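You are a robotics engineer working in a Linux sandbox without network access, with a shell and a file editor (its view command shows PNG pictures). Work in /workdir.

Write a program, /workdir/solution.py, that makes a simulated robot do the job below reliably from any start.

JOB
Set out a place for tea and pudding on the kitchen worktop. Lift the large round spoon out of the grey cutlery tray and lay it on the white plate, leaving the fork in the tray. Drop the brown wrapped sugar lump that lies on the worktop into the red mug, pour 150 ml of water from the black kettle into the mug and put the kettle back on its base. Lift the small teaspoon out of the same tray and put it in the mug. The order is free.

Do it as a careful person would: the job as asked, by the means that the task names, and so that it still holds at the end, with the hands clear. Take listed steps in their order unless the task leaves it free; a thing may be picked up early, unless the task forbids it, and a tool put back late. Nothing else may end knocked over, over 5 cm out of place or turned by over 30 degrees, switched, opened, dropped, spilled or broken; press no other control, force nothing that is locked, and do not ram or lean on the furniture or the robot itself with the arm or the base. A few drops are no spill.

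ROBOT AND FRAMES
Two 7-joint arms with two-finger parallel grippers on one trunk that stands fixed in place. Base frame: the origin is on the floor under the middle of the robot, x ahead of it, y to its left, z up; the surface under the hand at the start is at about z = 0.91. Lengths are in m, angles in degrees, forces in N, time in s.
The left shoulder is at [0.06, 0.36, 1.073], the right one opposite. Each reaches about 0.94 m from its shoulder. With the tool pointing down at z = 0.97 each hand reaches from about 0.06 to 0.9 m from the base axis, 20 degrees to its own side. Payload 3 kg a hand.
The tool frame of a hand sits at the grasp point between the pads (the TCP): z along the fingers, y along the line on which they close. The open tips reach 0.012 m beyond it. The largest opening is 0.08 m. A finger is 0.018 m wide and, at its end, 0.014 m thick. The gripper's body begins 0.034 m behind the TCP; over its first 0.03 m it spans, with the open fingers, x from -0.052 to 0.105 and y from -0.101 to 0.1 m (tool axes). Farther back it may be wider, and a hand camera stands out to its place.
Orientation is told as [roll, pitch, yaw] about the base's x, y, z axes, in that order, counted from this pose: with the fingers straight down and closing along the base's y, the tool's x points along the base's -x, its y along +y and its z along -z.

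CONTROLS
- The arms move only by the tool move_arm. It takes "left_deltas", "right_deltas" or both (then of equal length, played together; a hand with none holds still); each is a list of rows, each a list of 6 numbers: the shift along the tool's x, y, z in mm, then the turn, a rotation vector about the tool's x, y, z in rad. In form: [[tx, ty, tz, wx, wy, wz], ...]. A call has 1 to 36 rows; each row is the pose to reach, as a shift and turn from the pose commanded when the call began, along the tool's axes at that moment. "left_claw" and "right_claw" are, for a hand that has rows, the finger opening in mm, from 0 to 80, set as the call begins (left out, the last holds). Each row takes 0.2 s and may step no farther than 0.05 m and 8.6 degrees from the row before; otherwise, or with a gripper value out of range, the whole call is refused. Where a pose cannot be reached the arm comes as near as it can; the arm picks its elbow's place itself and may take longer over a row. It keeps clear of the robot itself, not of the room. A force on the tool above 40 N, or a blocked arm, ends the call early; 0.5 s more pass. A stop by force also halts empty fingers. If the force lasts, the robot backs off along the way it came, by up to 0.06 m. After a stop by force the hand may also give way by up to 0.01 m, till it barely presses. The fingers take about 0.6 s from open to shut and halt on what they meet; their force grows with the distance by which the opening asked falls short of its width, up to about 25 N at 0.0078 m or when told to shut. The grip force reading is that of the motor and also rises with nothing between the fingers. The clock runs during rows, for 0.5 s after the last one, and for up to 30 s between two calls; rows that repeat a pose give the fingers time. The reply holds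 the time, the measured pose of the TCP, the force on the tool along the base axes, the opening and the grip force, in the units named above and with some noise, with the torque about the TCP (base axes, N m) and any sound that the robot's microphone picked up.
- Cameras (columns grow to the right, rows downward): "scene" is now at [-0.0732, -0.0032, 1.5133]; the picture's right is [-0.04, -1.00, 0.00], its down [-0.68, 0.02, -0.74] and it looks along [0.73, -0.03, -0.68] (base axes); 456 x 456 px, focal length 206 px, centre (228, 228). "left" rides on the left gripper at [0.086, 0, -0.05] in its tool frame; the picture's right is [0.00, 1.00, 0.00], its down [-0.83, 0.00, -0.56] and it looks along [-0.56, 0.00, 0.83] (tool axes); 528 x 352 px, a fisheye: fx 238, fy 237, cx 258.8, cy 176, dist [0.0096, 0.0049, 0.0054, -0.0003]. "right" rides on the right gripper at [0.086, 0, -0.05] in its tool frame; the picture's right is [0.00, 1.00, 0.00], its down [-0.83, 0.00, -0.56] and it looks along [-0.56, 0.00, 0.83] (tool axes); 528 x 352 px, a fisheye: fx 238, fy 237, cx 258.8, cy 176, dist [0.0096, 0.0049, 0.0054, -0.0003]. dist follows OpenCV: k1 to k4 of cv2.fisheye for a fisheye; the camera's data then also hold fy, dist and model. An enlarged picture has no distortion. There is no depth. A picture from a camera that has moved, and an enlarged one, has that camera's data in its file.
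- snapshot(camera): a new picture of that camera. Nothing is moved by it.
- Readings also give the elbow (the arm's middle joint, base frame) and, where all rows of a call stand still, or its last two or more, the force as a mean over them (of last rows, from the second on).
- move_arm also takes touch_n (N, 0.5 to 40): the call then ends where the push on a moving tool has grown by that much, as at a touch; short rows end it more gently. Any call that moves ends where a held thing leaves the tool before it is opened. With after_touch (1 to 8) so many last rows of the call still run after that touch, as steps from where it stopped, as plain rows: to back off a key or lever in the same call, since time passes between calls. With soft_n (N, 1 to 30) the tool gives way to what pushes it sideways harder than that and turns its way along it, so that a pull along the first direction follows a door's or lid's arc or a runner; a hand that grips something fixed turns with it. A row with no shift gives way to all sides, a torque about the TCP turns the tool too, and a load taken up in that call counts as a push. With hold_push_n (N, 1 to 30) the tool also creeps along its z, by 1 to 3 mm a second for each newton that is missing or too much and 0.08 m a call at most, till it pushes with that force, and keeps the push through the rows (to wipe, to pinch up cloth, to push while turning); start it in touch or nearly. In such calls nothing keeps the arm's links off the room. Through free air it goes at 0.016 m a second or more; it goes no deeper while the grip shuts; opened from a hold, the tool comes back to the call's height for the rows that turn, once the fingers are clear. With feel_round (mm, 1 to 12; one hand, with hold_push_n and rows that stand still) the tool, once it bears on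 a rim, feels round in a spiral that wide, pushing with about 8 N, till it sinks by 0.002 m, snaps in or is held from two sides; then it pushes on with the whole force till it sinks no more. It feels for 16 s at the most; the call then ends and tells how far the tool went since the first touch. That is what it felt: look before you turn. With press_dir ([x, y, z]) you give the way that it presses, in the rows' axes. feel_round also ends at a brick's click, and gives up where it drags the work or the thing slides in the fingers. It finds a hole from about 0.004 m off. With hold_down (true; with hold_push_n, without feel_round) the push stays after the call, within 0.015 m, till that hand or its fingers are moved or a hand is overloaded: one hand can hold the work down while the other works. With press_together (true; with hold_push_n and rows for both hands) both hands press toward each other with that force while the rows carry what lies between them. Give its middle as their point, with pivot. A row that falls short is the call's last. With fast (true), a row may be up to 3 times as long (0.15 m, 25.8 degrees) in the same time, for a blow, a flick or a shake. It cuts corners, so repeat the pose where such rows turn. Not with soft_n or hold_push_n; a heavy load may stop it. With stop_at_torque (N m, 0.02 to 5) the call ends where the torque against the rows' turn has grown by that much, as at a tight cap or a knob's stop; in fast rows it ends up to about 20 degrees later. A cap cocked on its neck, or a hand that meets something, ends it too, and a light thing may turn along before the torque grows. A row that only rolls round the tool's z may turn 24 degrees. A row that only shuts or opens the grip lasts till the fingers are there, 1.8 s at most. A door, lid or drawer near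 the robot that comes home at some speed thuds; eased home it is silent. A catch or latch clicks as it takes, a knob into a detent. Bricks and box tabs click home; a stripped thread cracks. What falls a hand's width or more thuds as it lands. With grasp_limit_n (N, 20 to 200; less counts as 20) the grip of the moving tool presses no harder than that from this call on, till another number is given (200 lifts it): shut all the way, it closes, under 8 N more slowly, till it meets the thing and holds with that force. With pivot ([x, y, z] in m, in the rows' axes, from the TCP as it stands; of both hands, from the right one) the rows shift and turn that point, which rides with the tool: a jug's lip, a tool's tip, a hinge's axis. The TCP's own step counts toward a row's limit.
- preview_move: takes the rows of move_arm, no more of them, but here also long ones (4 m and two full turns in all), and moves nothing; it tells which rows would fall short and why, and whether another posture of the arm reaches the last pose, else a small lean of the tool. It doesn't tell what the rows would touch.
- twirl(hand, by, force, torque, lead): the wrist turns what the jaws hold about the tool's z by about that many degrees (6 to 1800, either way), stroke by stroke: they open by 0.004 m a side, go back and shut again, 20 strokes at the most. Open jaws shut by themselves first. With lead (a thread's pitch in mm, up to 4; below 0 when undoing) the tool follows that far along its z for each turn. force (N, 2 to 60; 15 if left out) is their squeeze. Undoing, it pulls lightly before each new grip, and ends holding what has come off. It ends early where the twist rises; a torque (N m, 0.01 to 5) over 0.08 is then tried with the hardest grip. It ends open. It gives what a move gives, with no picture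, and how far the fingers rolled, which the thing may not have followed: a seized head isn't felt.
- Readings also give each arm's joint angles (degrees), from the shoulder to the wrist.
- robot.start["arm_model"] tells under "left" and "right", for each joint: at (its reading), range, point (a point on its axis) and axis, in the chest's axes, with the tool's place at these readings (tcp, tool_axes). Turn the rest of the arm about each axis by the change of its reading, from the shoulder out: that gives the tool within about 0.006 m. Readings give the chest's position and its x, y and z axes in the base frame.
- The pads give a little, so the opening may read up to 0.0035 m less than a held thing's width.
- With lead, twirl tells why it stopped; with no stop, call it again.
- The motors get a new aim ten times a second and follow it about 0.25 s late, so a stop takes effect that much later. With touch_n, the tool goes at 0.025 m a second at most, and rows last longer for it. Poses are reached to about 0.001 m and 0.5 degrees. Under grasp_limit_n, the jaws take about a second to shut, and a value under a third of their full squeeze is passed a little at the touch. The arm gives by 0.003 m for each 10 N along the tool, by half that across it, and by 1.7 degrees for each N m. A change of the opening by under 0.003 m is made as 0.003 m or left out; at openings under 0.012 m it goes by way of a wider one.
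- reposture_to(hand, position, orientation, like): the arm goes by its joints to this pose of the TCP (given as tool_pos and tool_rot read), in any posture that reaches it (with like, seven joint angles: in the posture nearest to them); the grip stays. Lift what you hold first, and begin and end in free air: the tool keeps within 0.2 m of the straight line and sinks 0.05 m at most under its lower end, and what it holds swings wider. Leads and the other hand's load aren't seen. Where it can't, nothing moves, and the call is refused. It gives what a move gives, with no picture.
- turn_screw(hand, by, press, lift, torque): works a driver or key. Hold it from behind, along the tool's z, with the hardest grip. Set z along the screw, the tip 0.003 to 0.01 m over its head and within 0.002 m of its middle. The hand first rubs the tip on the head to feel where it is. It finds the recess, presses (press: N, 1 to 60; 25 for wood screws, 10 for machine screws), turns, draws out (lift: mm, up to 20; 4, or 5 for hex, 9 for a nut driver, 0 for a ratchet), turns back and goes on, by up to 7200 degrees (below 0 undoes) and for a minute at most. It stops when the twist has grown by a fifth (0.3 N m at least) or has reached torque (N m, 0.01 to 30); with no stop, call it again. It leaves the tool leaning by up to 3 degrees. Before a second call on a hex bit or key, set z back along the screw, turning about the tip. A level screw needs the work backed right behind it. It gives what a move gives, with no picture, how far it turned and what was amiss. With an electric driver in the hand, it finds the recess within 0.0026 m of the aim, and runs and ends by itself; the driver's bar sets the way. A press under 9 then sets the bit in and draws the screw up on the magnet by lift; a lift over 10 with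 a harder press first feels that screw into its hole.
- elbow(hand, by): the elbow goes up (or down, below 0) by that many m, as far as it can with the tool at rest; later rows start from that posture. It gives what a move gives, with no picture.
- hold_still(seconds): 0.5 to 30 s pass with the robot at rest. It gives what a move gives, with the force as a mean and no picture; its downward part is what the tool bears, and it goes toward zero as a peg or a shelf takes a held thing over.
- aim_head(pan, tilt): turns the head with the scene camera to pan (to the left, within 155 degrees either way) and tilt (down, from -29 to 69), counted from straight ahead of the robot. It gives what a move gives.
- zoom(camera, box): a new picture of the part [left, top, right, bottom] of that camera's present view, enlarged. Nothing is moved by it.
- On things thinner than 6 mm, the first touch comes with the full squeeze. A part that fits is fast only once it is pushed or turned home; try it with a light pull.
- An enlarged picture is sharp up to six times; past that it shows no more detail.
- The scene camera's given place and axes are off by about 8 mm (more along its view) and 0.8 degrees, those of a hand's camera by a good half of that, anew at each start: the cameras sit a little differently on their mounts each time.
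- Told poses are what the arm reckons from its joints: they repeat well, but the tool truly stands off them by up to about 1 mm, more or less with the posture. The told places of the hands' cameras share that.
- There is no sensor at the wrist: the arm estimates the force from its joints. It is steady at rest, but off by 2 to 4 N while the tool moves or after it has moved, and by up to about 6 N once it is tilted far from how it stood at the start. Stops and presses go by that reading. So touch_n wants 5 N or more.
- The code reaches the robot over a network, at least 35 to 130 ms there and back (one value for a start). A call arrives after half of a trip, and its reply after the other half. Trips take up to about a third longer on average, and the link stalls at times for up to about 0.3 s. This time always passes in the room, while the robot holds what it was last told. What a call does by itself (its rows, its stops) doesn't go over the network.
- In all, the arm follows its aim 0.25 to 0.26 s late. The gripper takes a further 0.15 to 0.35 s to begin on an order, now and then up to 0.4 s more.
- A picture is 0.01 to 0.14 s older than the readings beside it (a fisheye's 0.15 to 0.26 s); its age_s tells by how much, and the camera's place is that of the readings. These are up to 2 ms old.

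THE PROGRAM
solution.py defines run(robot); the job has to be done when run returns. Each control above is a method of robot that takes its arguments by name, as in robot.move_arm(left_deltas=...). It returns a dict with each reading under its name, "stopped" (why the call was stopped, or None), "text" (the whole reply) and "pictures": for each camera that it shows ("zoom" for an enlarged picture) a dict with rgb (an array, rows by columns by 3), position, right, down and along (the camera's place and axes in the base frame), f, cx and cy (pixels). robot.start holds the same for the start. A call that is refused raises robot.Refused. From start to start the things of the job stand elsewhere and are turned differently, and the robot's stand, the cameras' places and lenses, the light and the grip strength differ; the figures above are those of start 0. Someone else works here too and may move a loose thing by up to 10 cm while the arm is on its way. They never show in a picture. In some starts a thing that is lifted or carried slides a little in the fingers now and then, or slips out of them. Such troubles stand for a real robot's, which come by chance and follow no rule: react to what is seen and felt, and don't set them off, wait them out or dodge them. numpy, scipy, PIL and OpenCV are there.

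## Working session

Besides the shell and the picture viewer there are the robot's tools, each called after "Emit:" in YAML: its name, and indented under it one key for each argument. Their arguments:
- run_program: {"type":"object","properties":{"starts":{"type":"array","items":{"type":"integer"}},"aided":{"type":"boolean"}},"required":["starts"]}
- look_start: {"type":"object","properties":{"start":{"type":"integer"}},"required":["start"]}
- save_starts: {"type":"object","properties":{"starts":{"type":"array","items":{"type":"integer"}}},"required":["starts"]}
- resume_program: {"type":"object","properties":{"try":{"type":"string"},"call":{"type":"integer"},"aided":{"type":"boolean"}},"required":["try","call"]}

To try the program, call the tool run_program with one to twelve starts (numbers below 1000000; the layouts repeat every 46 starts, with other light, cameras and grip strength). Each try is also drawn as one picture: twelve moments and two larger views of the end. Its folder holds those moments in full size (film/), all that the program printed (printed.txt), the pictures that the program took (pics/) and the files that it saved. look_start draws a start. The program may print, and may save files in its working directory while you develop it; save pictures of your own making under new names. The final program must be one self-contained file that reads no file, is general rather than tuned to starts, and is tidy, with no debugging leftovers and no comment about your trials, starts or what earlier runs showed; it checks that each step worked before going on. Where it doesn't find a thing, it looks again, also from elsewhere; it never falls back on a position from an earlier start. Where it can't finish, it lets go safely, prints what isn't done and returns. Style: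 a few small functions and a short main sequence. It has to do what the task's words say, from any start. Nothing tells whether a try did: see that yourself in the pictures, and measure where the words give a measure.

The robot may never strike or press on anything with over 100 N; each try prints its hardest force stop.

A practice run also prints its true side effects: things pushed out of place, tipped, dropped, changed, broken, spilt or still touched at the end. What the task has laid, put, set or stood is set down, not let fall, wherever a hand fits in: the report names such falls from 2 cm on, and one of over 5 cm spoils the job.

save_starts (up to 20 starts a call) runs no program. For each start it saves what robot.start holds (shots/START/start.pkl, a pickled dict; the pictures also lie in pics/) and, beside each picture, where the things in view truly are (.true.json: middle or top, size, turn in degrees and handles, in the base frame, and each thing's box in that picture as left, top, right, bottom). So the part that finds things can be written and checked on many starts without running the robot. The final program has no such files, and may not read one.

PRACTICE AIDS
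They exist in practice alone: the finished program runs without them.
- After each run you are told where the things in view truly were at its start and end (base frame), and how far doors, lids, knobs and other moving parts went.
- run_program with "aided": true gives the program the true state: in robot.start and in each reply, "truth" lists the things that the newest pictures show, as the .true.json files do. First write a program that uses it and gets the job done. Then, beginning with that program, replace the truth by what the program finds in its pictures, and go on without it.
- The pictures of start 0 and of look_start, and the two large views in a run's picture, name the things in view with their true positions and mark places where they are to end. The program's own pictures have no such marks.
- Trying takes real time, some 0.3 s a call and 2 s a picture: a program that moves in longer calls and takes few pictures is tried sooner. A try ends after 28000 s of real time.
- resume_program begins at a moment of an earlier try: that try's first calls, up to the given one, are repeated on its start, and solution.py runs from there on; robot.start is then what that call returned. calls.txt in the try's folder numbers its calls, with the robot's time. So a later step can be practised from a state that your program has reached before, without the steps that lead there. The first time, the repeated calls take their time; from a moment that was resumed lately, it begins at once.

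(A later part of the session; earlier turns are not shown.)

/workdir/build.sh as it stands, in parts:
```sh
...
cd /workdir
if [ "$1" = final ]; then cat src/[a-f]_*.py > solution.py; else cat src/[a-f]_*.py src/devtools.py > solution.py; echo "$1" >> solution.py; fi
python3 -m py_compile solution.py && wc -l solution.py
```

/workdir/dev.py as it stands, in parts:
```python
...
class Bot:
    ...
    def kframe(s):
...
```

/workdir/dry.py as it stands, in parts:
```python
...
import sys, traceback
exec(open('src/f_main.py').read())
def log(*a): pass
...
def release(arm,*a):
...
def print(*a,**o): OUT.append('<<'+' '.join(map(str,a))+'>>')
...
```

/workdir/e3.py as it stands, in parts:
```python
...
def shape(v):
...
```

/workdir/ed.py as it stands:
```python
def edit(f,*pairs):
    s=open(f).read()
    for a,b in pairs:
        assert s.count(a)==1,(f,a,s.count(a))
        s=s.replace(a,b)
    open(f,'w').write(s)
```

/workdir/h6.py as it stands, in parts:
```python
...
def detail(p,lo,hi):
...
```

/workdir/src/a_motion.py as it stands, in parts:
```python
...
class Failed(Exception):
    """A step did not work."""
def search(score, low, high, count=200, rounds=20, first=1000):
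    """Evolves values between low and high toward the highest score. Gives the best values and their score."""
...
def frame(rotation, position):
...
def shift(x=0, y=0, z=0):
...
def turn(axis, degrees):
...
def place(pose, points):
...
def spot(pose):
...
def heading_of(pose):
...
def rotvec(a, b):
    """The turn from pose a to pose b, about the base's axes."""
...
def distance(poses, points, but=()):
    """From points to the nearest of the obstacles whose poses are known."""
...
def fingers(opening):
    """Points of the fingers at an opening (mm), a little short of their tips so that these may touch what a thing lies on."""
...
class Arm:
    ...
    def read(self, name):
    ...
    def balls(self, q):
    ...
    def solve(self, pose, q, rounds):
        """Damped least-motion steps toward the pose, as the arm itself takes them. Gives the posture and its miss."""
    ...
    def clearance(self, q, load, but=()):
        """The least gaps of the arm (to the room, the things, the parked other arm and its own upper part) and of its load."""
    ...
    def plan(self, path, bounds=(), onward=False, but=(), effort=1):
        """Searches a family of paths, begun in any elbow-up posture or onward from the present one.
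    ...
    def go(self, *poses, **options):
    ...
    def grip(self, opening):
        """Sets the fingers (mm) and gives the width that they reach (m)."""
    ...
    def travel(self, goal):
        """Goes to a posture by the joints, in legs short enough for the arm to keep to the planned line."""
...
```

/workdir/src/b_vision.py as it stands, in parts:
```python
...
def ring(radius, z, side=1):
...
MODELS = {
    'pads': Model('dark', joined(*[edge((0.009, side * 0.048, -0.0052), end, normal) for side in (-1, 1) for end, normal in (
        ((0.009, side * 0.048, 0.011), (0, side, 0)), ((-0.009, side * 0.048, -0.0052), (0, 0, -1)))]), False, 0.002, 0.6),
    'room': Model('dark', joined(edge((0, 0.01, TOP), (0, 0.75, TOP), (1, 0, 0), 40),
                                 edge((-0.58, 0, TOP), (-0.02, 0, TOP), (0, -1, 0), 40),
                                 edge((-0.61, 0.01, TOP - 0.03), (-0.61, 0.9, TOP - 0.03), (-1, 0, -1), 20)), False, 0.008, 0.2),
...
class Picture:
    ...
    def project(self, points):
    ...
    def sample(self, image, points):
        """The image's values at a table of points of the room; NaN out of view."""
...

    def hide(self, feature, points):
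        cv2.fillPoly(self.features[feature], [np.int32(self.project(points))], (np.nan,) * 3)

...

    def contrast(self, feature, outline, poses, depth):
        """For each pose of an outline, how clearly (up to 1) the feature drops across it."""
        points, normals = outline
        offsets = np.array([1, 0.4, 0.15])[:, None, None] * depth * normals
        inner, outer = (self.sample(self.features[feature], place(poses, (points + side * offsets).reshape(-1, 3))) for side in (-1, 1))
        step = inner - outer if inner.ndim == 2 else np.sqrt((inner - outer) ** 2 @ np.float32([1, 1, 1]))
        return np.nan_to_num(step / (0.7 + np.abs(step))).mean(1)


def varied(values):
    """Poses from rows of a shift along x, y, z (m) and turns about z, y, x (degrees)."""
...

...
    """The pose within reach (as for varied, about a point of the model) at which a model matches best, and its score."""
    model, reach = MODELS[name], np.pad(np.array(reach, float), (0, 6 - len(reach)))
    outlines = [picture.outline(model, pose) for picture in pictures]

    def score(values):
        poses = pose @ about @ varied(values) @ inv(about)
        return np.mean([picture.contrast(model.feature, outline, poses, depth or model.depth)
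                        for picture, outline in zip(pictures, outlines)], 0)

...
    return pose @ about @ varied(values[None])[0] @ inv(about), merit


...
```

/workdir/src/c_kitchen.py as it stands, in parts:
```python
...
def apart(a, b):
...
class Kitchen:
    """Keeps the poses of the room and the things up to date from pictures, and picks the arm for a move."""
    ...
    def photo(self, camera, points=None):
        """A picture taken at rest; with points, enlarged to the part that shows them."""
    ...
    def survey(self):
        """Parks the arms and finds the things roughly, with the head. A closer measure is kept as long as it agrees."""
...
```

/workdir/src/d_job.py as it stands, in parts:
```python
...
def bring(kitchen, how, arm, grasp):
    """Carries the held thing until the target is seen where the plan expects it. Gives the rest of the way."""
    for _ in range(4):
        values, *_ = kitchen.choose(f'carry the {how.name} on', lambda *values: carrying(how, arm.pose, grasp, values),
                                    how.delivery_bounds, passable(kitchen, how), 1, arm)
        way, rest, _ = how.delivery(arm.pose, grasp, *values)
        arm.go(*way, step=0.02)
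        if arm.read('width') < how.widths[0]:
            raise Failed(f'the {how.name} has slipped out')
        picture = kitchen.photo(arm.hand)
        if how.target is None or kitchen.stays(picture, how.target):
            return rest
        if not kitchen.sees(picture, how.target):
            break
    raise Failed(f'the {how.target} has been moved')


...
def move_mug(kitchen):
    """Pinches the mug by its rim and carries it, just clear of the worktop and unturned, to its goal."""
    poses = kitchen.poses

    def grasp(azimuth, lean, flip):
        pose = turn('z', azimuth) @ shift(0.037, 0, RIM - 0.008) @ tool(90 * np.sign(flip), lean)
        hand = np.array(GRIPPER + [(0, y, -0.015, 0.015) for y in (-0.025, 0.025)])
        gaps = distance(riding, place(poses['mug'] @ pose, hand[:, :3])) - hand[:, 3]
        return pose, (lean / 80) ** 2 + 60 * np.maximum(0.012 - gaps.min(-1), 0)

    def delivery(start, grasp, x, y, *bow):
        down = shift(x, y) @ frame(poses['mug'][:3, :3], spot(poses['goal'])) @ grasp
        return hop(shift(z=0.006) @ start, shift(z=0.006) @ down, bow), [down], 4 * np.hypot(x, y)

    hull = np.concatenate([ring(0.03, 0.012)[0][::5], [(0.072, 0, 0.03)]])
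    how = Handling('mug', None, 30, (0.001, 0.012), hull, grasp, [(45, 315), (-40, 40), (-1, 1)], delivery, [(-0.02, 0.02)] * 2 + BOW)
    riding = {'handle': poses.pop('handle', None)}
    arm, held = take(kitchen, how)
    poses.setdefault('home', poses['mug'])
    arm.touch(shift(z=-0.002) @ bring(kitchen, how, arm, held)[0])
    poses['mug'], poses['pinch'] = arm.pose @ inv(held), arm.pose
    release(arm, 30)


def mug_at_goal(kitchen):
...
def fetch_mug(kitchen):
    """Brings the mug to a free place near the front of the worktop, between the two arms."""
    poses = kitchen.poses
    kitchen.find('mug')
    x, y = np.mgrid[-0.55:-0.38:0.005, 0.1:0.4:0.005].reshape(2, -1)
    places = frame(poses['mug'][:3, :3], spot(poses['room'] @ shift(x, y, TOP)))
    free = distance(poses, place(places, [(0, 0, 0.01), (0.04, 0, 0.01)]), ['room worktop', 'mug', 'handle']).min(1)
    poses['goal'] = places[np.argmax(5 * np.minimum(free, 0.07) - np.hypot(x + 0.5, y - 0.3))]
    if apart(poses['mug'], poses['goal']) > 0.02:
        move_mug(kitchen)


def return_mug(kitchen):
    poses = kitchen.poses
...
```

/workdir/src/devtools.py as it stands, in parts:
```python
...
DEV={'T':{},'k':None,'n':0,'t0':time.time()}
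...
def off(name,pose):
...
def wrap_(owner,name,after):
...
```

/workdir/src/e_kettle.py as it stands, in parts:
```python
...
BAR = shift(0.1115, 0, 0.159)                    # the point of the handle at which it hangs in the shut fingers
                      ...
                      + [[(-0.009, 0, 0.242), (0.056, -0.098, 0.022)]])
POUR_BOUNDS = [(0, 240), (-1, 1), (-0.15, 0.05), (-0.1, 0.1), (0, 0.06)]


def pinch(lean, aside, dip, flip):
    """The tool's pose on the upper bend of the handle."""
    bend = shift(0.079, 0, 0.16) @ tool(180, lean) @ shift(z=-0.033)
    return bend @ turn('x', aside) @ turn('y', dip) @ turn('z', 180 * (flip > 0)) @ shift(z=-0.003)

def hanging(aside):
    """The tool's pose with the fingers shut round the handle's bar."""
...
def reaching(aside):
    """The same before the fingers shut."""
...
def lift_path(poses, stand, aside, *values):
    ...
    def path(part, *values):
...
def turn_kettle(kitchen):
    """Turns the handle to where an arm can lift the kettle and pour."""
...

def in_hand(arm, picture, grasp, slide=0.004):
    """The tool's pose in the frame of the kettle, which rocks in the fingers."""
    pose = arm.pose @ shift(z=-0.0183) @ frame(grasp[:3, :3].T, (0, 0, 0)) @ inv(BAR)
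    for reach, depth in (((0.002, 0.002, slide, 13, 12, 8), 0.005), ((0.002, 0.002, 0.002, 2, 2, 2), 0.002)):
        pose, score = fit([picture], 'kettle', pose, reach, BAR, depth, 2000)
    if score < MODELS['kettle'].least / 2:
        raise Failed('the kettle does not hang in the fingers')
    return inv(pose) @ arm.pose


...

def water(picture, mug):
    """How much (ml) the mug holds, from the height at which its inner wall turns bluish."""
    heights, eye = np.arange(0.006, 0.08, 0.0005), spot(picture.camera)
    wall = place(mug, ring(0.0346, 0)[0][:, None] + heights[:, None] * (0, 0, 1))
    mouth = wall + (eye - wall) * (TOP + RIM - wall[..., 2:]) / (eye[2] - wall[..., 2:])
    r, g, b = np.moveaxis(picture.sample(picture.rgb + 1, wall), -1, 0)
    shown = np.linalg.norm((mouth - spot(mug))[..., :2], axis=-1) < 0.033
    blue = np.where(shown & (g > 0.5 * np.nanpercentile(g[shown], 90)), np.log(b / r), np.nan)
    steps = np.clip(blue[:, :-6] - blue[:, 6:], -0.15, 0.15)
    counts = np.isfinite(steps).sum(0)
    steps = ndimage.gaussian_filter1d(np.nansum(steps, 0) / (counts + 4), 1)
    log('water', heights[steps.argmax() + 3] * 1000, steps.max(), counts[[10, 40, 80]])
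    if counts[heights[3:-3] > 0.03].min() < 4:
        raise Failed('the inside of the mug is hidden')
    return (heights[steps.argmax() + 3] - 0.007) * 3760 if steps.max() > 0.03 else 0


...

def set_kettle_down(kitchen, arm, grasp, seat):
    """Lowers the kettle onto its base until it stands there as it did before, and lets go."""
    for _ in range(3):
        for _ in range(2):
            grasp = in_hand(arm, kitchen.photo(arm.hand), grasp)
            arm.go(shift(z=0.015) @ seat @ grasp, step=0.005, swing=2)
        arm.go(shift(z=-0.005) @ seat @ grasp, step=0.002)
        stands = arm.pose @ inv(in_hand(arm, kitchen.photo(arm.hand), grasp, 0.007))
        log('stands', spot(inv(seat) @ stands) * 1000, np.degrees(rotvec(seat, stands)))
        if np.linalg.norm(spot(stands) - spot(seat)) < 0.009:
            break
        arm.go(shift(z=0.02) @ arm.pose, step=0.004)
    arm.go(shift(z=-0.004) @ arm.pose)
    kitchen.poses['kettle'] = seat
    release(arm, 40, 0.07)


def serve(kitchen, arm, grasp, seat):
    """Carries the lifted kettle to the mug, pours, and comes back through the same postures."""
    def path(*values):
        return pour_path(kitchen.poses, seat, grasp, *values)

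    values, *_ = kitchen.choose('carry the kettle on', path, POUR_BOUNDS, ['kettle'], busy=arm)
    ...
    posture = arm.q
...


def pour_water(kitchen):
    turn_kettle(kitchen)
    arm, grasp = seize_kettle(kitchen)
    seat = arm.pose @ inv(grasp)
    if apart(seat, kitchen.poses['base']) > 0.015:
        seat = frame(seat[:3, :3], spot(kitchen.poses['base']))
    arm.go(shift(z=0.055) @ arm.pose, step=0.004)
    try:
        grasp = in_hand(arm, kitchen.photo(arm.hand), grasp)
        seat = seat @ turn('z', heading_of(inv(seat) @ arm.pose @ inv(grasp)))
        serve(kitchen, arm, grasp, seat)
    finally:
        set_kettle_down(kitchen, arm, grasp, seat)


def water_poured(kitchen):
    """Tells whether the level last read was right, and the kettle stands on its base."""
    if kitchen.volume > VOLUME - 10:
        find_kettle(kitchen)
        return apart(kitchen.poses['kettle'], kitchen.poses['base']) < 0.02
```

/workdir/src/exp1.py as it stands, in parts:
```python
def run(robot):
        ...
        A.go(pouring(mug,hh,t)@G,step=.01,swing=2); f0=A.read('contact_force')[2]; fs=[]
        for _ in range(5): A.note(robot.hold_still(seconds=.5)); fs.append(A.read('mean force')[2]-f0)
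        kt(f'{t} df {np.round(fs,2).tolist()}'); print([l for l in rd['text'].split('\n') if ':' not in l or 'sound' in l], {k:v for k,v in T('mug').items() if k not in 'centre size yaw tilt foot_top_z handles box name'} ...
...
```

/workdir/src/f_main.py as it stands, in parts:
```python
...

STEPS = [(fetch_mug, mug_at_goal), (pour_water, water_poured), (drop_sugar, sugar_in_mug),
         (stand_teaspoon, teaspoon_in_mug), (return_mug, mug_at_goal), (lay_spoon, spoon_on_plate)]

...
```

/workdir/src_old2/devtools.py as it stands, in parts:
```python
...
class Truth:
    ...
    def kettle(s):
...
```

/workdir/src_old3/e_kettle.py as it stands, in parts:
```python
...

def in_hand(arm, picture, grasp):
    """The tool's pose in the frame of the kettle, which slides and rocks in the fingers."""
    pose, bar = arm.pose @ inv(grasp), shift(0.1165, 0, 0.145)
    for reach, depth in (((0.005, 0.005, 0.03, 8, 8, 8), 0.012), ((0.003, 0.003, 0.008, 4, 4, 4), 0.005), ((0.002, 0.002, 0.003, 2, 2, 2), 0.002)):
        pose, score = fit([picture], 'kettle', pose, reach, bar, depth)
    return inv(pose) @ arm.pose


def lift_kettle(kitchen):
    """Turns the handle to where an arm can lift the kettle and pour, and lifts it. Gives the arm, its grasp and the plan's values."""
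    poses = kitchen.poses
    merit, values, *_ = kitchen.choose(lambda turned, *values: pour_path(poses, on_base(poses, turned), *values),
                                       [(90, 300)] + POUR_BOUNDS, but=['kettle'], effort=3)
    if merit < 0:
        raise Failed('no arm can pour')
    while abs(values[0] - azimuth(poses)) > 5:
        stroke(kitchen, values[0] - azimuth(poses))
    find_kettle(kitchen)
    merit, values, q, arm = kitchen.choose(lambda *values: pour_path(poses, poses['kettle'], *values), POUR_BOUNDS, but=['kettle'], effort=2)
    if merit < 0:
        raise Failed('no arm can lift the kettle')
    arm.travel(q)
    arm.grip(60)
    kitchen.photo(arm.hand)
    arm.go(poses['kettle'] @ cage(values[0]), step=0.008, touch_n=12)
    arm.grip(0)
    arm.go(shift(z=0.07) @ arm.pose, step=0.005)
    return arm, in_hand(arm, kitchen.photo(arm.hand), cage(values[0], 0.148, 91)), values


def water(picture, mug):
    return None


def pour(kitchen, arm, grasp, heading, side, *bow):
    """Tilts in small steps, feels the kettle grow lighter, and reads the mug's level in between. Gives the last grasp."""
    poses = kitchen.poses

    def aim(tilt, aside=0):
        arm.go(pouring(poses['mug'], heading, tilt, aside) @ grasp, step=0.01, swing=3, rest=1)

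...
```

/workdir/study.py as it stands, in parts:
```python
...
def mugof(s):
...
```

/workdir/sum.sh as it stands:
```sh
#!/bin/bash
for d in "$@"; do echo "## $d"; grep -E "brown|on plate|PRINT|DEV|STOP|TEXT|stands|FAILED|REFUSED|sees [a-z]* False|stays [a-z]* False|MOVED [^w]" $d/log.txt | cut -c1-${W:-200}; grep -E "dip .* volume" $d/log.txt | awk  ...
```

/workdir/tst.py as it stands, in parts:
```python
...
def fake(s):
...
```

```bash
cd /workdir; for d in runs/03[4678]_*; do echo "## $d"; grep -E "on base|\] kettle 0" $d/log.txt | python3 -c "
import sys,re,numpy as np
o=[]
for l in sys.stdin:
    f=lambda s:np.array(s.replace(',',' ').split(),float)
    if 'on base' in l: o.append(str(f(re.search(r'on base \[(.*?)\]',l)[1]).round().astype(int)))
    else:
        m=re.search(r'base \[(.*?)\] true \[(.*?)\]',l)
        if m: o.append('K'+str((f(m[2])-1000*f(m[1])).round().astype(int)))
print(' '.join(o))"; done; grep -n -i "base" dev.py | head; ls mine | grep -i base
```

```text
## runs/034_start2
K[0 0 5] K[0 1 5] [1 1 5] [-4  6 59] [ 2 -4 53] [ 2  1 20] [ 1 -1  6] K[-2 -1  5]
## runs/034_start5
K[0 0 5] K[-2 -2  5] [-2 -2  6] [ 2  7 58] [-3  5 53] [ 0 -4 20] [ 2 -9  9] K[ 0 -4  5]
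## runs/036_start4
K[0 0 5] K[-3  3  5] [-2  5  6] [-3 14 57] [-3  2 50] [ 0  2 20] [0 3 6] K[-1  4  5]
## runs/036_start9
K[0 0 5] K[2 2 5] [2 4 6] [-1 15 56] [-1  8 50] [ 1  9 21] [8 3 7] K[3 1 5]
## runs/037_start13
K[0 0 5] K[2 4 5] [1 3 5] [-2  4 55] [10 -3 58] [ 3  2 22] [5 2 8] K[-2  3  5] K[-1  4  5] [-2  4  5] [-4  8 55] [ 5  0 57] [ 1  2 20] [0 4 7] K[-2  3  5]
## runs/037_start21
K[0 0 5] K[-4  2  5] [-4  3  5] [-7  9 51] [ 2 -5 58] [-2  0 20] [ 2 -1  8] K[-2  3  5]
## runs/037_start31

## runs/037_start42
K[0 0 5] K[-3  2  5] [-4  0  6] [-15  -3  57] [-17 -12  50] [-9  3 21] [-3  0  5] K[-3 -1  5]
## runs/038_start1
K[0 0 5] K[-1  4  5] [-1  2  5] [-4  6 51] [ 8 -7 59] [ 3 -2 22] [ 4 -1  8] K[-2  4  5]
## runs/038_start31
K[0 0 5] K[-2 -3  5] [-3 -3  5] [-4  0 53] [  2 -12  62] [-2 -5 20] [12 -9 12] [ 11 -10  21] [-1 -2 20] [-2 -3  7] [-1 -4 20] [-2 -4 20] [  9 -10  12] K[ 4 -2  5] K[ 4 -2  5] [ 3 -2  6] [ 3  4 59] [ 2  4 59] [-14   4  18] [-18   9  10] [-19   8  19] [-11   5  18] [-17  10  10] K[-16  10   9] K[-18  10   9] [-18  10   9] [-18  10   9] [-18  10   9] [-18  10   9] [-18  10   9] K[-18  10   9] K[-19  11   9] [-23  12  10] [-31  24  54] [-31  25  54] [-18   9  25] [-24  18  11] [-27  21  24] [-30  19  26] [-16  13  11]
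## runs/038_start45
K[0 0 5] K[0 0 5] K[0 0 5] K[0 0 5]
## runs/038_start6
K[0 0 5] K[-3 -3  5] [-2 -1  5] [-6 -4 53] [ 4  5 53] [-2  0 21] [-2  0  6] K[-3 -1  5]
```

```bash
cd /workdir; export OMP_NUM_THREADS=1; cat > h8.py <<'E'
exec(open('tst.py').read().split("if __name__")[0])
import sys,pickle,glob
def log(*a): pass
k=fake(int(sys.argv[1])); P=k.poses; del P['base']
print({n:(spot(inv(P['room'])@p).round(3),round(heading_of(inv(P['room'])@p))) for n,p in P.items()}, spot(P['mug']))
class Stop(Exception): pass
def choose(k,task,path,bounds,but=(),effort=2,busy=None):
    for A in k.arms:
        for e in (4,8,8):
            t=time.time(); m,v,q=A.plan(path,bounds,False,but,e); print(A.hand,'%.3f'%m,v.round(2),q.round(),'%.0fs'%(time.time()-t))
        p=path(*v); load=A.load
        for i,pose in enumerate(p.poses):
            q,miss=A.solve(pose,q,4); load=p.loads.get(i,load); B=A.balls(q); g=distance(P,B,but)-A.radii
            print('  ',i,q.round(),'miss %.4f'%miss,np.round(A.clearance(q,load,but),3),'ball',g[3:].argmin()+3,A.link[g[3:].argmin()+3],'%.3f'%g[3:].min())
    raise Stop
Kitchen.choose=choose
try: fetch_mug(k)
except Stop: pass
E
python3 h8.py 45
```

```text
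{'room': (array([ 0., -0.,  0.]), 0), 'head': (array([-1.14 ,  0.708,  0.   ]), -45), 'mug': (array([-0.515,  0.038,  0.91 ]), 66), 'sugar': (array([-0.401,  0.142,  0.91 ]), -128), 'plate': (array([-0.483,  0.39 ,  0.91 ]), 83), 'tray': (array([-0.44 ,  0.689,  0.91 ]), 0), 'spoon': (array([-0.44 ,  0.634,  0.914]), 0), 'teaspoon': (array([-0.44 ,  0.724,  0.914]), 0), 'kettle': (array([-0.18 ,  0.374,  0.926]), -78)} [ 0.916 -0.032  0.91 ]
left -0.047 [114.1   40.     0.86   0.02   0.01   0.04   0.12] [ 14.  47.  17.  64.   5.  33. -27.] 3s
left -0.047 [114.1   40.     0.59  -0.     0.01  -0.06   0.02] [ 14.  47.  17.  64.   5.  33. -27.] 5s
left -0.047 [114.57  39.99   0.27  -0.    -0.     0.    -0.01] [ 16.  47.  14.  64.   8.  33. -28.] 5s
   0 [ 16.  47.  14.  64.   8.  33. -28.] miss 0.0000 [0.086 0.096] ball 31 6 0.086
   1 [ 20.  64.  12.  40.   6.  39. -26.] miss 0.0006 [0.044 0.055] ball 31 6 0.044
   2 [ 21.  68.  12.  37.   5.  38. -26.] miss 0.0164 [0.037 0.048] ball 31 6 0.037
   3 [ 21.  68.  13.  37.   4.  38. -25.] miss 0.0168 [0.037 0.017] ball 31 6 0.037
   4 [ 20.  66.  13.  40.   4.  37. -26.] miss 0.0001 [0.041 0.018] ball 31 6 0.041
   5 [ 17.  57.  14.  57.   6.  30. -27.] miss 0.0000 [0.057 0.018] ball 32 6 0.057
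   6 [ 15.  51.  16.  68.   7.  25. -29.] miss 0.0000 [0.057 0.018] ball 32 6 0.057
   7 [ 13.  46.  17.  76.   8.  22. -30.] miss 0.0000 [0.057 0.018] ball 32 6 0.057
   8 [ 10.  42.  19.  84.   9.  19. -32.] miss 0.0000 [0.057 0.018] ball 32 6 0.057
   9 [  7.  38.  21.  91.  11.  16. -34.] miss 0.0000 [0.048 0.018] ball 32 6 0.048
   10 [  4.  35.  23.  97.  13.  14. -37.] miss 0.0000 [0.039 0.018] ball 32 6 0.039
   11 [  4.  35.  23.  97.  13.  13. -37.] miss 0.0000 [0.033 0.079] ball 32 6 0.033
   12 [ -7.  20.  31. 109.  19.  18. -41.] miss 0.0000 [0.104 0.143] ball 32 6 0.104
right 0.988 [137.22  40.     0.99  -0.02   0.     0.     0.01] [ 23.  46.   5.  60. -42.  53.  68.] 3s
right 1.018 [140.41  40.     0.74   0.    -0.    -0.05   0.05] [ 25.  44.   0.  64. -38.  48.  64.] 5s
right 0.932 [137.59  39.4    0.39   0.02   0.    -0.03  -0.07] [ 24.  46.   5.  60. -41.  53.  67.] 5s
   0 [ 24.  46.   5.  60. -41.  53.  67.] miss 0.0000 [0.064 0.066] ball 31 6 0.064
   1 [ 22.  58.   4.  47. -40.  52.  63.] miss 0.0001 [0.026 0.028] ball 31 6 0.026
   2 [ 22.  70.   4.  29. -37.  56.  59.] miss 0.0013 [0.006 0.008] ball 31 6 0.006
   3 [ 22.  71.   4.  27. -37.  57.  58.] miss 0.0011 [0.006 0.008] ball 31 6 0.006
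   4 [ 19.  53.   6.  57. -44.  47.  67.] miss 0.0007 [0.01  0.013] ball 31 6 0.010
   5 [ 18.  46.   5.  69. -46.  43.  71.] miss 0.0000 [0.02  0.018] ball 31 6 0.020
   6 [ 18.  42.   5.  75. -47.  41.  74.] miss 0.0000 [0.036 0.018] ball 31 6 0.036
   7 [ 20.  41.   5.  78. -48.  41.  76.] miss 0.0000 [0.055 0.018] ball 31 6 0.055
   8 [ 22.  42.   5.  76. -48.  43.  77.] miss 0.0000 [0.066 0.018] ball 32 6 0.066
   9 [ 26.  45.   6.  70. -48.  47.  78.] miss 0.0000 [0.059 0.018] ball 32 6 0.059
   10 [ 29.  52.   6.  59. -46.  53.  77.] miss 0.0000 [0.058 0.018] ball 32 6 0.058
   11 [ 29.  52.   6.  59. -47.  53.  77.] miss 0.0000 [0.052 0.079] ball 32 6 0.052
   12 [ 32.  39.   8.  70. -46.  57.  80.] miss 0.0000 [0.116 0.156] ball 32 6 0.116
```

View /workdir/runs/038_start45/film.png

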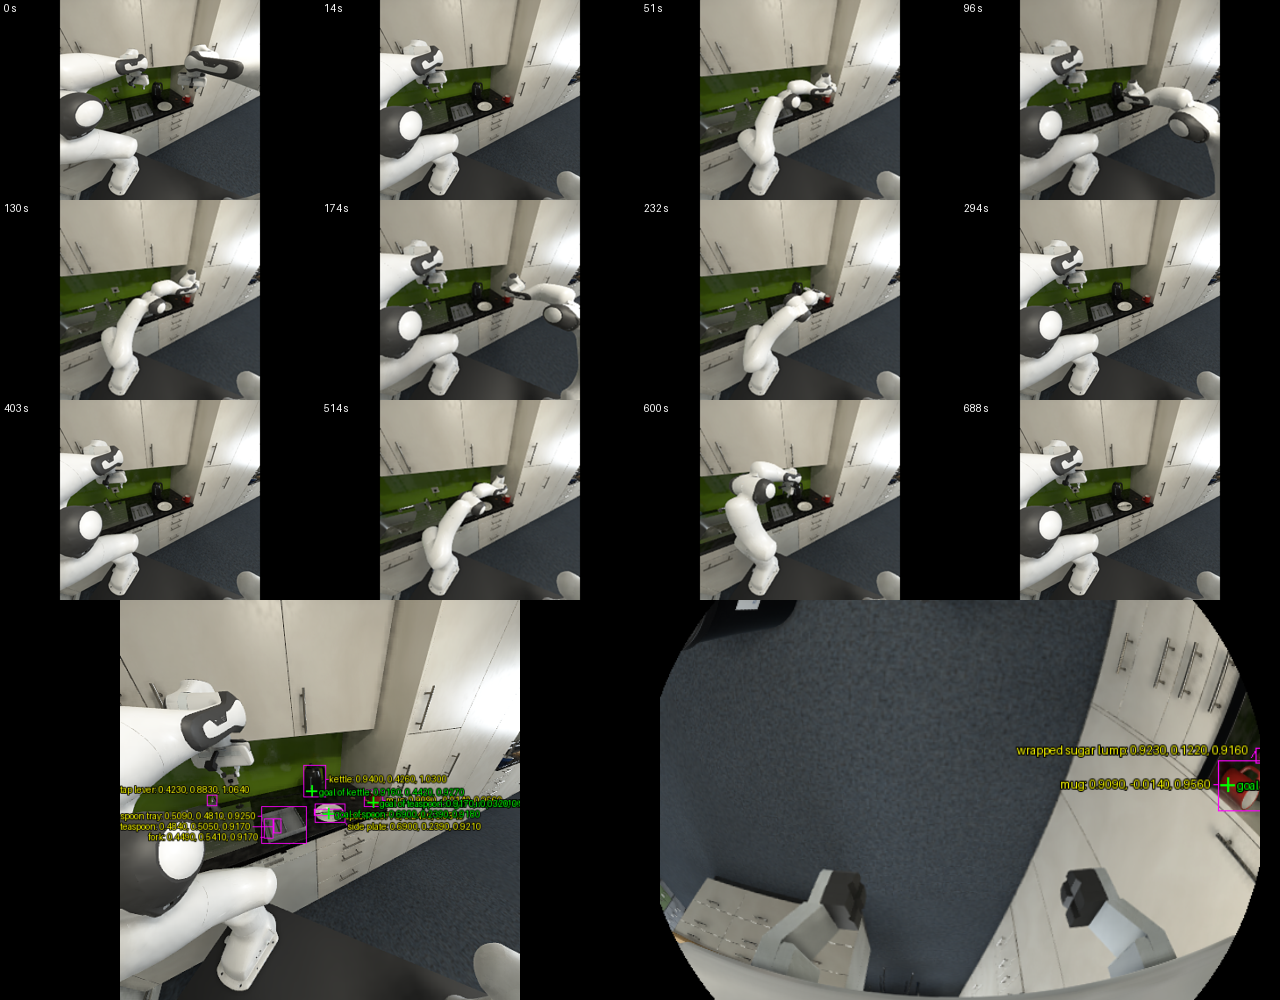

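```bash
cd /workdir; export OMP_NUM_THREADS=1; python3 - <<'E'
from ed import edit
edit('src/d_job.py',("ring(0.03, 0.012)[0][::5]","ring(0.025, 0.012)[0][::5]"),("[(45, 315), (-40, 40), (-1, 1)]","[(45, 315), (-55, 55), (-1, 1)]"))
E
python3 h8.py 45 | grep -v "^   [4-9]"; grep -n "def mugof" -A12 study.py; python3 - <<'E'
import study, geo, numpy as np
for s in range(46):
    o,K=geo.kframe(s); m=np.array([*study.mugof(s)[:2],0]); r=K.T@(m-np.array([*o[:2],0]))-np.array([.18,-.374,0]); b=K.T@(-np.array([*o[:2],0]))-np.array([.18,-.374,0])
    print(s,r[:2].round(2),b[:2].round(2),'%.2f'%np.hypot(m[0]-.06,m[1]+.36),end=' | ' if s%4<3 else '\n')
E
```

```text
{'room': (array([ 0., -0.,  0.]), 0), 'head': (array([-1.14 ,  0.708,  0.   ]), -45), 'mug': (array([-0.515,  0.038,  0.91 ]), 66), 'sugar': (array([-0.401,  0.142,  0.91 ]), -128), 'plate': (array([-0.483,  0.39 ,  0.91 ]), 83), 'tray': (array([-0.44 ,  0.689,  0.91 ]), 0), 'spoon': (array([-0.44 ,  0.634,  0.914]), 0), 'teaspoon': (array([-0.44 ,  0.724,  0.914]), 0), 'kettle': (array([-0.18 ,  0.374,  0.926]), -78)} [ 0.916 -0.032  0.91 ]
left 0.986 [121.8   52.58   0.94   0.    -0.    -0.04   0.04] [  0.  48.  32.  79. -27.   8.   1.] 3s
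left 1.016 [122.37  51.72   0.4   -0.    -0.     0.03  -0.03] [  8.  44.  23.  80.  -7.   8. -12.] 5s
left 1.050 [121.09  49.86   0.46  -0.    -0.    -0.01   0.01] [ 12.  44.  19.  78.   4.  11. -21.] 5s
   0 [ 12.  44.  19.  78.   4.  11. -21.] miss 0.0000 [0.097 0.101] ball 32 6 0.097
   1 [ 17.  59.  16.  57.   2.  17. -20.] miss 0.0001 [0.055 0.052] ball 31 6 0.055
   2 [ 22.  75.  14.  30.   1.  27. -19.] miss 0.0018 [0.029 0.027] ball 31 6 0.029
   3 [ 22.  76.  14.  27.   1.  29. -19.] miss 0.0011 [0.029 0.014] ball 31 6 0.029
   10 [ -0.  38.  29. 101.   5.  -3. -27.] miss 0.0000 [0.033 0.018] ball 32 6 0.033
   11 [ -0.  38.  29. 101.   5.  -4. -28.] miss 0.0000 [0.029 0.079] ball 32 6 0.029
   12 [-20.  24.  46. 118.   7.  -3. -29.] miss 0.0000 [0.073 0.131] ball 32 6 0.073
right 1.057 [129.77  46.05   0.14  -0.    -0.    -0.03  -0.01] [ 25.  48.   8.  58. -54.  59.  82.] 2s
right 1.055 [136.47  40.32   0.66  -0.    -0.     0.    -0.02] [ 49.  52. -39.  62.  -1.  46.  53.] 5s
right 1.016 [132.29  46.34   0.19  -0.01   0.    -0.03   0.03] [ 62.  61. -61.  65.  15.  45.  53.] 5s
   0 [ 62.  61. -61.  65.  15.  45.  53.] miss 0.0000 [0.085 0.082] ball 31 6 0.085
   1 [ 52.  69. -57.  52.  16.  45.  54.] miss 0.0001 [0.041 0.037] ball 31 6 0.041
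   2 [ 44.  75. -56.  40.  17.  48.  55.] miss 0.0003 [0.017 0.013] ball 31 6 0.017
   3 [ 44.  75. -56.  39.  17.  49.  55.] miss 0.0000 [0.017 0.013] ball 31 6 0.017
   10 [ 72.  65. -62.  71.  14.  43.  62.] miss 0.0000 [0.045 0.018] ball 32 6 0.045
   11 [ 72.  65. -61.  71.  14.  43.  62.] miss 0.0000 [0.039 0.079] ball 32 6 0.039
   12 [ 84.  58. -67.  79.  11.  47.  63.] miss 0.0000 [0.055 0.139] ball 5 2 0.055
13:def mugof(s):
14-    m=truth(s)['mug']; c=np.array(m['centre'])-.0195*rot(Z,m['yaw'])@X; c[2]=1.002; return c
15-def sols(A,p,Q,n=40):
16-    q,e=A.ik(p,Q,rng.uniform(A.lo,A.hi,(n,7)),iters=40,margin=8); return q[e<1e-3]
17-def score(A,q,o,K):
18-    c=(roomdist(A.spheres(q),o,K)-A.r).min(-1); m=np.minimum(q-A.lo,A.hi-q).min(-1); return c,m
19-if __name__=='__main__':
20-  for s in map(int,sys.argv[1:]):
21-    st=start(s); o,K=kframe(s); print('start',s,'robot',(K.T@-o)[:2])
22-    for hand in ('right','left'):
23-      A=Arm(st,hand)
24-      for spin in (0,180):
25-        for head in (75,60,45,30,15,0,-15,-30,-45):
0 [-0.35  0.12] [-1.04  0.41] 0.64 | 1 [-0.38  0.25] [-0.89  0.46] 0.47 | 2 [-0.35  0.16] [-1.04  0.51] 0.63 | 3 [-0.33  0.07] [-1.04  0.31] 0.66
4 [-0.43  0.25] [-0.94  0.51] 0.46 | 5 [-0.39  0.06] [-0.94  0.71] 0.57 | 6 [-0.56  0.07] [-1.14  0.51] 0.80 | 7 [-0.42  0.16] [-1.09  0.36] 0.63
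8 [-0.36  0.09] [-0.99  0.41] 0.58 | 9 [-0.55  0.24] [-0.89  0.66] 0.29 | 10 [-0.29  0.14] [-1.04  0.41] 0.69 | 11 [-0.52  0.1 ] [-1.04  0.41] 0.47
12 [-0.44  0.23] [-0.84  0.51] 0.35 | 13 [-0.53  0.21] [-0.94  0.61] 0.35 | 14 [-0.57  0.27] [-0.94  0.51] 0.33 | 15 [-0.36  0.29] [-0.99  0.46] 0.60
16 [-0.37  0.17] [-1.04  0.31] 0.65 | 17 [-0.46  0.04] [-0.94  0.61] 0.47 | 18 [-0.52  0.24] [-1.04  0.41] 0.50 | 19 [-0.35  0.19] [-1.04  0.41] 0.65
20 [-0.4   0.09] [-1.04  0.36] 0.59 | 21 [-0.5   0.23] [-0.89  0.46] 0.36 | 22 [-0.55  0.1 ] [-0.99  0.46] 0.38 | 23 [-0.47  0.1 ] [-1.09  0.36] 0.57
24 [-0.51  0.29] [-0.99  0.46] 0.46 | 25 [-0.29  0.08] [-1.04  0.31] 0.70 | 26 [-0.4   0.28] [-1.04  0.41] 0.63 | 27 [-0.44  0.29] [-0.89  0.46] 0.43
28 [-0.37  0.26] [-1.04  0.41] 0.65 | 29 [-0.53  0.23] [-0.99  0.46] 0.42 | 30 [-0.53  0.04] [-1.04  0.31] 0.46 | 31 [-0.37  0.05] [-0.84  0.61] 0.46
32 [-0.52  0.12] [-0.99  0.46] 0.41 | 33 [-0.33  0.16] [-0.99  0.46] 0.60 | 34 [-0.39  0.23] [-1.04  0.36] 0.63 | 35 [-0.44  0.08] [-1.04  0.41] 0.54
36 [-0.41  0.04] [-0.99  0.66] 0.58 | 37 [-0.41  0.28] [-1.04  0.36] 0.63 | 38 [-0.39  0.22] [-0.99  0.46] 0.55 | 39 [-0.36  0.23] [-1.04  0.41] 0.65
40 [-0.4   0.25] [-0.89  0.46] 0.46 | 41 [-0.4   0.26] [-1.04  0.36] 0.63 | 42 [-0.45  0.05] [-0.89  0.56] 0.41 | 43 [-0.41  0.17] [-1.04  0.36] 0.59
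44 [-0.39  0.22] [-1.04  0.36] 0.63 | 45 [-0.51  0.04] [-1.14  0.71] 0.92 | 
```

```bash
cd /workdir; export OMP_NUM_THREADS=1; python3 - <<'E'
from ed import edit
edit('src/b_vision.py',
('''def fit(pictures, name, pose, reach, about=np.eye(4), depth=None, first=600, rounds=22):
    """The pose within reach (as for varied, about a point of the model) at which a model matches best, and its score."""
    model, reach = MODELS[name], np.pad(np.array(reach, float), (0, 6 - len(reach)))
    outlines = [picture.outline(model, pose) for picture in pictures]

    def score(values):
        poses = pose @ about @ varied(values) @ inv(about)
        return np.mean([picture.contrast(model.feature, outline, poses, depth or model.depth)
                        for picture, outline in zip(pictures, outlines)], 0)

    values, merit = search(score, -reach, reach, 150, rounds, first)
    return pose @ about @ varied(values[None])[0] @ inv(about), merit
''','''def adjust(score, pose, reach, about=np.eye(4), first=600, rounds=22):
    """The pose within reach (as for varied, about a point of the thing) that scores best, and its score."""
    reach = np.pad(np.array(reach, float), (0, 6 - len(reach)))
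    values, merit = search(lambda values: score(pose @ about @ varied(values) @ inv(about)), -reach, reach, 150, rounds, first)
    return pose @ about @ varied(values[None])[0] @ inv(about), merit


def fit(pictures, name, pose, reach, depth=None, **options):
    """Adjusts a model's pose until its outline matches the pictures."""
    model = MODELS[name]
    outlines = [picture.outline(model, pose) for picture in pictures]

    def score(poses):
        return np.mean([picture.contrast(model.feature, outline, poses, depth or model.depth)
                        for picture, outline in zip(pictures, outlines)], 0)

    return adjust(score, pose, reach, **options)
'''),
('''    def hide(self''','''    def detail(self, blur):
        colour = self.features['colour'] * np.float32([1, 0.5, 0.5])
        return cv2.GaussianBlur(colour, (0, 0), blur) - cv2.GaussianBlur(colour, (0, 0), 5 + 2.5 * blur)

    def hide(self'''),
('''    def contrast(self''','''    def skin(self, model, pose):
        """Evenly spread points of a solid's near side, with a fringe round its outline."""
        edge, outward = self.outline(model, pose)
        points = np.vstack([model.shape[0], edge + 0.002 * outward, edge + 0.004 * outward])
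        points = points[np.argsort(np.linalg.norm(points - spot(inv(pose) @ self.camera), axis=1))]
        return points[np.unique(self.project(place(pose, points)) // 3, axis=0, return_index=True)[1]]

    def contrast(self'''))
s=open('src/e_kettle.py').read()
a=s.index('def in_hand('); b=s.index('def water(')
s=s[:a]+'''def in_hand(arm, picture, grasp):
    """The tool's pose in the frame of the tipped kettle, which rocks in the fingers."""
    pose = arm.pose @ shift(z=-0.0183) @ frame(grasp[:3, :3].T, (0, 0, 0)) @ inv(BAR)
    for reach, depth in (((0.002, 0.002, 0.004, 13, 12, 8), 0.005), ((0.002, 0.002, 0.002, 2, 2, 2), 0.002)):
        pose, score = fit([picture], 'kettle', pose, reach, depth, about=BAR, first=2000)
    if score < MODELS['kettle'].least / 2:
        raise Failed('the kettle does not hang in the fingers')
    return inv(pose) @ arm.pose


def near_base(kitchen, seized):
    """The pose of the kettle that hangs over its base, from how it looked there when it was seized."""
    arm, before, stood, grasp = seized
    picture, pose, points = kitchen.photo(arm.hand), arm.pose @ inv(grasp), before.skin(MODELS['kettle'], stood)
    points = points[points[:, 2] > 0.08]
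    for blur, reach in ((2, (0.002, 0.002, 0.014, 14, 8, 4)), (0.5, (0.001, 0.001, 0.004, 2, 2, 1))):
        look, image = before.sample(before.detail(blur), place(stood[None], points)), picture.detail(blur)

        def likeness(poses):
            return -np.nanmean(np.sqrt(0.01 + (picture.sample(image, place(poses, points)) - look) ** 2 @ np.float32([1, 1, 1])), 1)

        pose, _ = adjust(likeness, pose, reach, BAR)
    return pose


def seize_kettle(kitchen):
    """Shuts the fingers round the handle of the standing kettle."""
    poses = kitchen.poses
    (aside, *_), q, arm = kitchen.choose('lift the kettle', lambda *values: lift_path(poses, poses['kettle'], *values),
                                         [(-30, 30)] + POUR_BOUNDS, ['kettle'])
    arm.travel(q)
    arm.grip(40)
    arm.go(poses['kettle'] @ reaching(aside), step=0.008, touch_n=12)
    if arm.grip(0) > 0.006:
        raise Failed('the fingers do not shut round the handle')
    arm.go(poses['kettle'] @ shift(z=-0.005) @ hanging(aside), step=0.002)
    picture = kitchen.photo(arm.hand)
    stood, _ = fit([picture], 'kettle', poses['kettle'], (0.002, 0.002, 0, 13), 0.005, about=BAR)
    stood, _ = fit([picture], 'kettle', stood, (0.002, 0.002, 0.003, 2), about=BAR)
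    return Seized(arm, picture, stood, inv(stood) @ arm.pose)


'''+s[b:]
a=s.index('def set_kettle_down('); b=s.index('def serve(')
s=s[:a]+'''def set_kettle_down(kitchen, seized, seat):
    """Lowers the kettle onto its base until it stands there as it did before, and lets go."""
    arm = seized.arm
    for _ in range(3):
        for _ in range(2):
            arm.go(shift(z=0.015) @ seat @ inv(near_base(kitchen, seized)) @ arm.pose, step=0.005, swing=2)
        arm.go(shift(z=-0.02) @ arm.pose, step=0.002)
        kitchen.poses['kettle'] = near_base(kitchen, seized)
        log('stands', spot(inv(seat) @ kitchen.poses['kettle']) * 1000, np.degrees(rotvec(seat, kitchen.poses['kettle'])))
        if np.linalg.norm(spot(kitchen.poses['kettle']) - spot(seat)) < 0.009:
            break
        arm.go(shift(z=0.02) @ arm.pose, step=0.004)
    arm.go(shift(z=-0.004) @ arm.pose)
    release(arm, 40, 0.07)


'''+s[b:]
a=s.index('def pour_water('); b=s.index('def water_poured(')
s=s[:a]+'''def pour_water(kitchen):
    poses = kitchen.poses
    kitchen.survey()
    if apart(poses['mug'], poses['goal']) > 0.04:
        raise Failed('the mug has been moved')
    seized = seize_kettle(kitchen)
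    arm, seat, unloaded = seized.arm, seized.stood, seized.arm.read('contact_force')[2]
    if apart(seat, poses['base']) > 0.015:
        seat = frame(seat[:3, :3], spot(poses['base']))
    arm.go(shift(z=0.055) @ arm.pose, step=0.004)
    hangs = near_base(kitchen, seized)
    log('weight', unloaded, arm.read('contact_force')[2])
    if unloaded - arm.read('contact_force')[2] < 3:
        raise Failed('the kettle does not hang in the fingers')
    seat = seat @ turn('z', heading_of(inv(seat) @ hangs))
    try:
        serve(kitchen, arm, inv(hangs) @ arm.pose, seat)
    finally:
        set_kettle_down(kitchen, seized, seat)


'''+s[b:]
s=s.replace('''(0, 0.06)]


def pinch''','''(0, 0.06)]

# The arm that has seized the kettle, its picture then, the kettle's pose then, and the tool's pose in the kettle's frame.
Seized = namedtuple('Seized', 'arm picture stood grasp')


def pinch''')
open('src/e_kettle.py','w').write(s)
E
grep -n "fit(" src/[b-e]_*.py | grep -v "^src/b_vision.*def"; grep -n "seize\|contact" runs/038_start1/calls.txt | head -3; head -5 runs/038_start1/calls.txt | cut -c1-200
```

```text
src/b_vision.py:208:    seen, _ = fit([picture], name, pose, reach, about=inv(pose) @ picture.camera, first=4000)
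src/c_kitchen.py:25:    return fit([picture], name, pose, (0.003, 0.003, 0.006 * (name in LEVELS), 5))[0], score
src/c_kitchen.py:30:    rough = [fit(pictures, 'kettle body', shift(x, y, SEAT), (0.12, 0.12), depth=0.012)[0] for x, y, _ in points]
src/c_kitchen.py:31:    body, _ = best(fit(pictures, 'kettle body', pose, (0.025, 0.025), first=100) for pose in rough)
src/c_kitchen.py:33:    pose, _ = best(fit(pictures, 'kettle', pose, (0.01, 0.01, 0, 5), first=150, rounds=5) for pose in turned)
src/c_kitchen.py:34:    return fit(pictures, 'kettle', pose, (0.005, 0.005, 0, 6))
src/c_kitchen.py:52:        room, _ = fit([self.photo('scene')], 'room', shift(1), (0.4, 0.8, 0, 70), depth=0.066, first=20000)
src/c_kitchen.py:53:        room, _ = fit(hands, 'room', room, (0.07, 0.07, 0, 4), depth=0.03)
src/c_kitchen.py:54:        self.poses['room'], score = fit(hands, 'room', room, (0.015, 0.015, 0, 1.5))
src/c_kitchen.py:86:        found['mug'] = scan(picture, 'mug inside', fit([picture], 'mug body', middle, reach, first=6000)[0], (0.08, 0.08), 0.003)
src/e_kettle.py:127:        pose, score = fit([picture], 'kettle', pose, reach, depth, about=BAR, first=2000)
src/e_kettle.py:160:    stood, _ = fit([picture], 'kettle', poses['kettle'], (0.002, 0.002, 0, 13), 0.005, about=BAR)
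src/e_kettle.py:161:    stood, _ = fit([picture], 'kettle', stood, (0.002, 0.002, 0.003, 2), about=BAR)
src/e_kettle.py:188:    mug, _ = fit([close], 'mug', mug, (0.008, 0.008))
src/e_kettle.py:189:    kitchen.volume = water(close, fit([close], 'mug', mug, (0.001, 0.001), depth=0.001)[0])
1 1.1 s hold_still
2 1.2 s snapshot
3 2.2 s hold_still
4 2.5 s snapshot
5 3.5 s hold_still
```

```bash
cd /workdir; export OMP_NUM_THREADS=1; python3 - <<'E'
from ed import edit
edit('src/e_kettle.py',("(0.002, 0.002, 0, 13), 0.005","(0.002, 0.002, 0, 8), 0.005"),
("    if arm.grip(0) > 0.006:","    log('force', arm.read('contact_force'))\n    if arm.grip(0) > 0.006:"),
("""def pour_water(kitchen):
    poses = kitchen.poses
    kitchen.survey()
    if apart(poses['mug'], poses['goal']) > 0.04:
        raise Failed('the mug has been moved')
""","""def pour_water(kitchen):
    poses = kitchen.poses
    fetch_mug(kitchen)
    turn_kettle(kitchen)
    kitchen.survey()
    if apart(poses['mug'], poses['goal']) > 0.05:
        raise Failed('the mug has been moved')
"""))
edit('src/d_job.py',
("""    if apart(poses['mug'], poses['goal']) > 0.02:
        move_mug(kitchen)


def return_mug""","""    if apart(poses['mug'], poses['goal']) > 0.036:
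        move_mug(kitchen)
        if not mug_at_goal(kitchen):
            raise Failed('the mug has not come along')


def return_mug"""))
edit('src/f_main.py',("""[(fetch_mug, mug_at_goal), (pour_water, water_poured), (drop_sugar, sugar_in_mug),
         (stand_teaspoon, teaspoon_in_mug), (return_mug""","""[(pour_water, water_poured), (drop_sugar, sugar_in_mug), (stand_teaspoon, teaspoon_in_mug),
         (return_mug"""),("for _ in range(4):","for _ in range(5):"))
s=open('src/devtools.py').read()
s+='''def _nb(r,t,k,z):
    T=DEV.get('kettle'); s=''
    if T is not None:
        s='true tilt %s'%np.degrees([np.arctan2(T[2,0],T[2,2]),np.arcsin(T[2,1])]); b=DEV['T'].get('kettle base',{}).get('centre')
        if b: s+=' on base %s'%((spot(T)-b)*1000)
    log('near base',off('kettle',r),s,'force',z.arm.read('contact_force'))
wrap_(G,'near_base',_nb)
wrap_(G,'seize_kettle',lambda r,t,k:log('seized',DEV['fit'],off('kettle',r.stood)))
'''
open('src/devtools.py','w').write(s)
E
./build.sh ''; sed -i 's/stands|/stands|weight|/' sum.sh
```

```text
1409 solution.py
```

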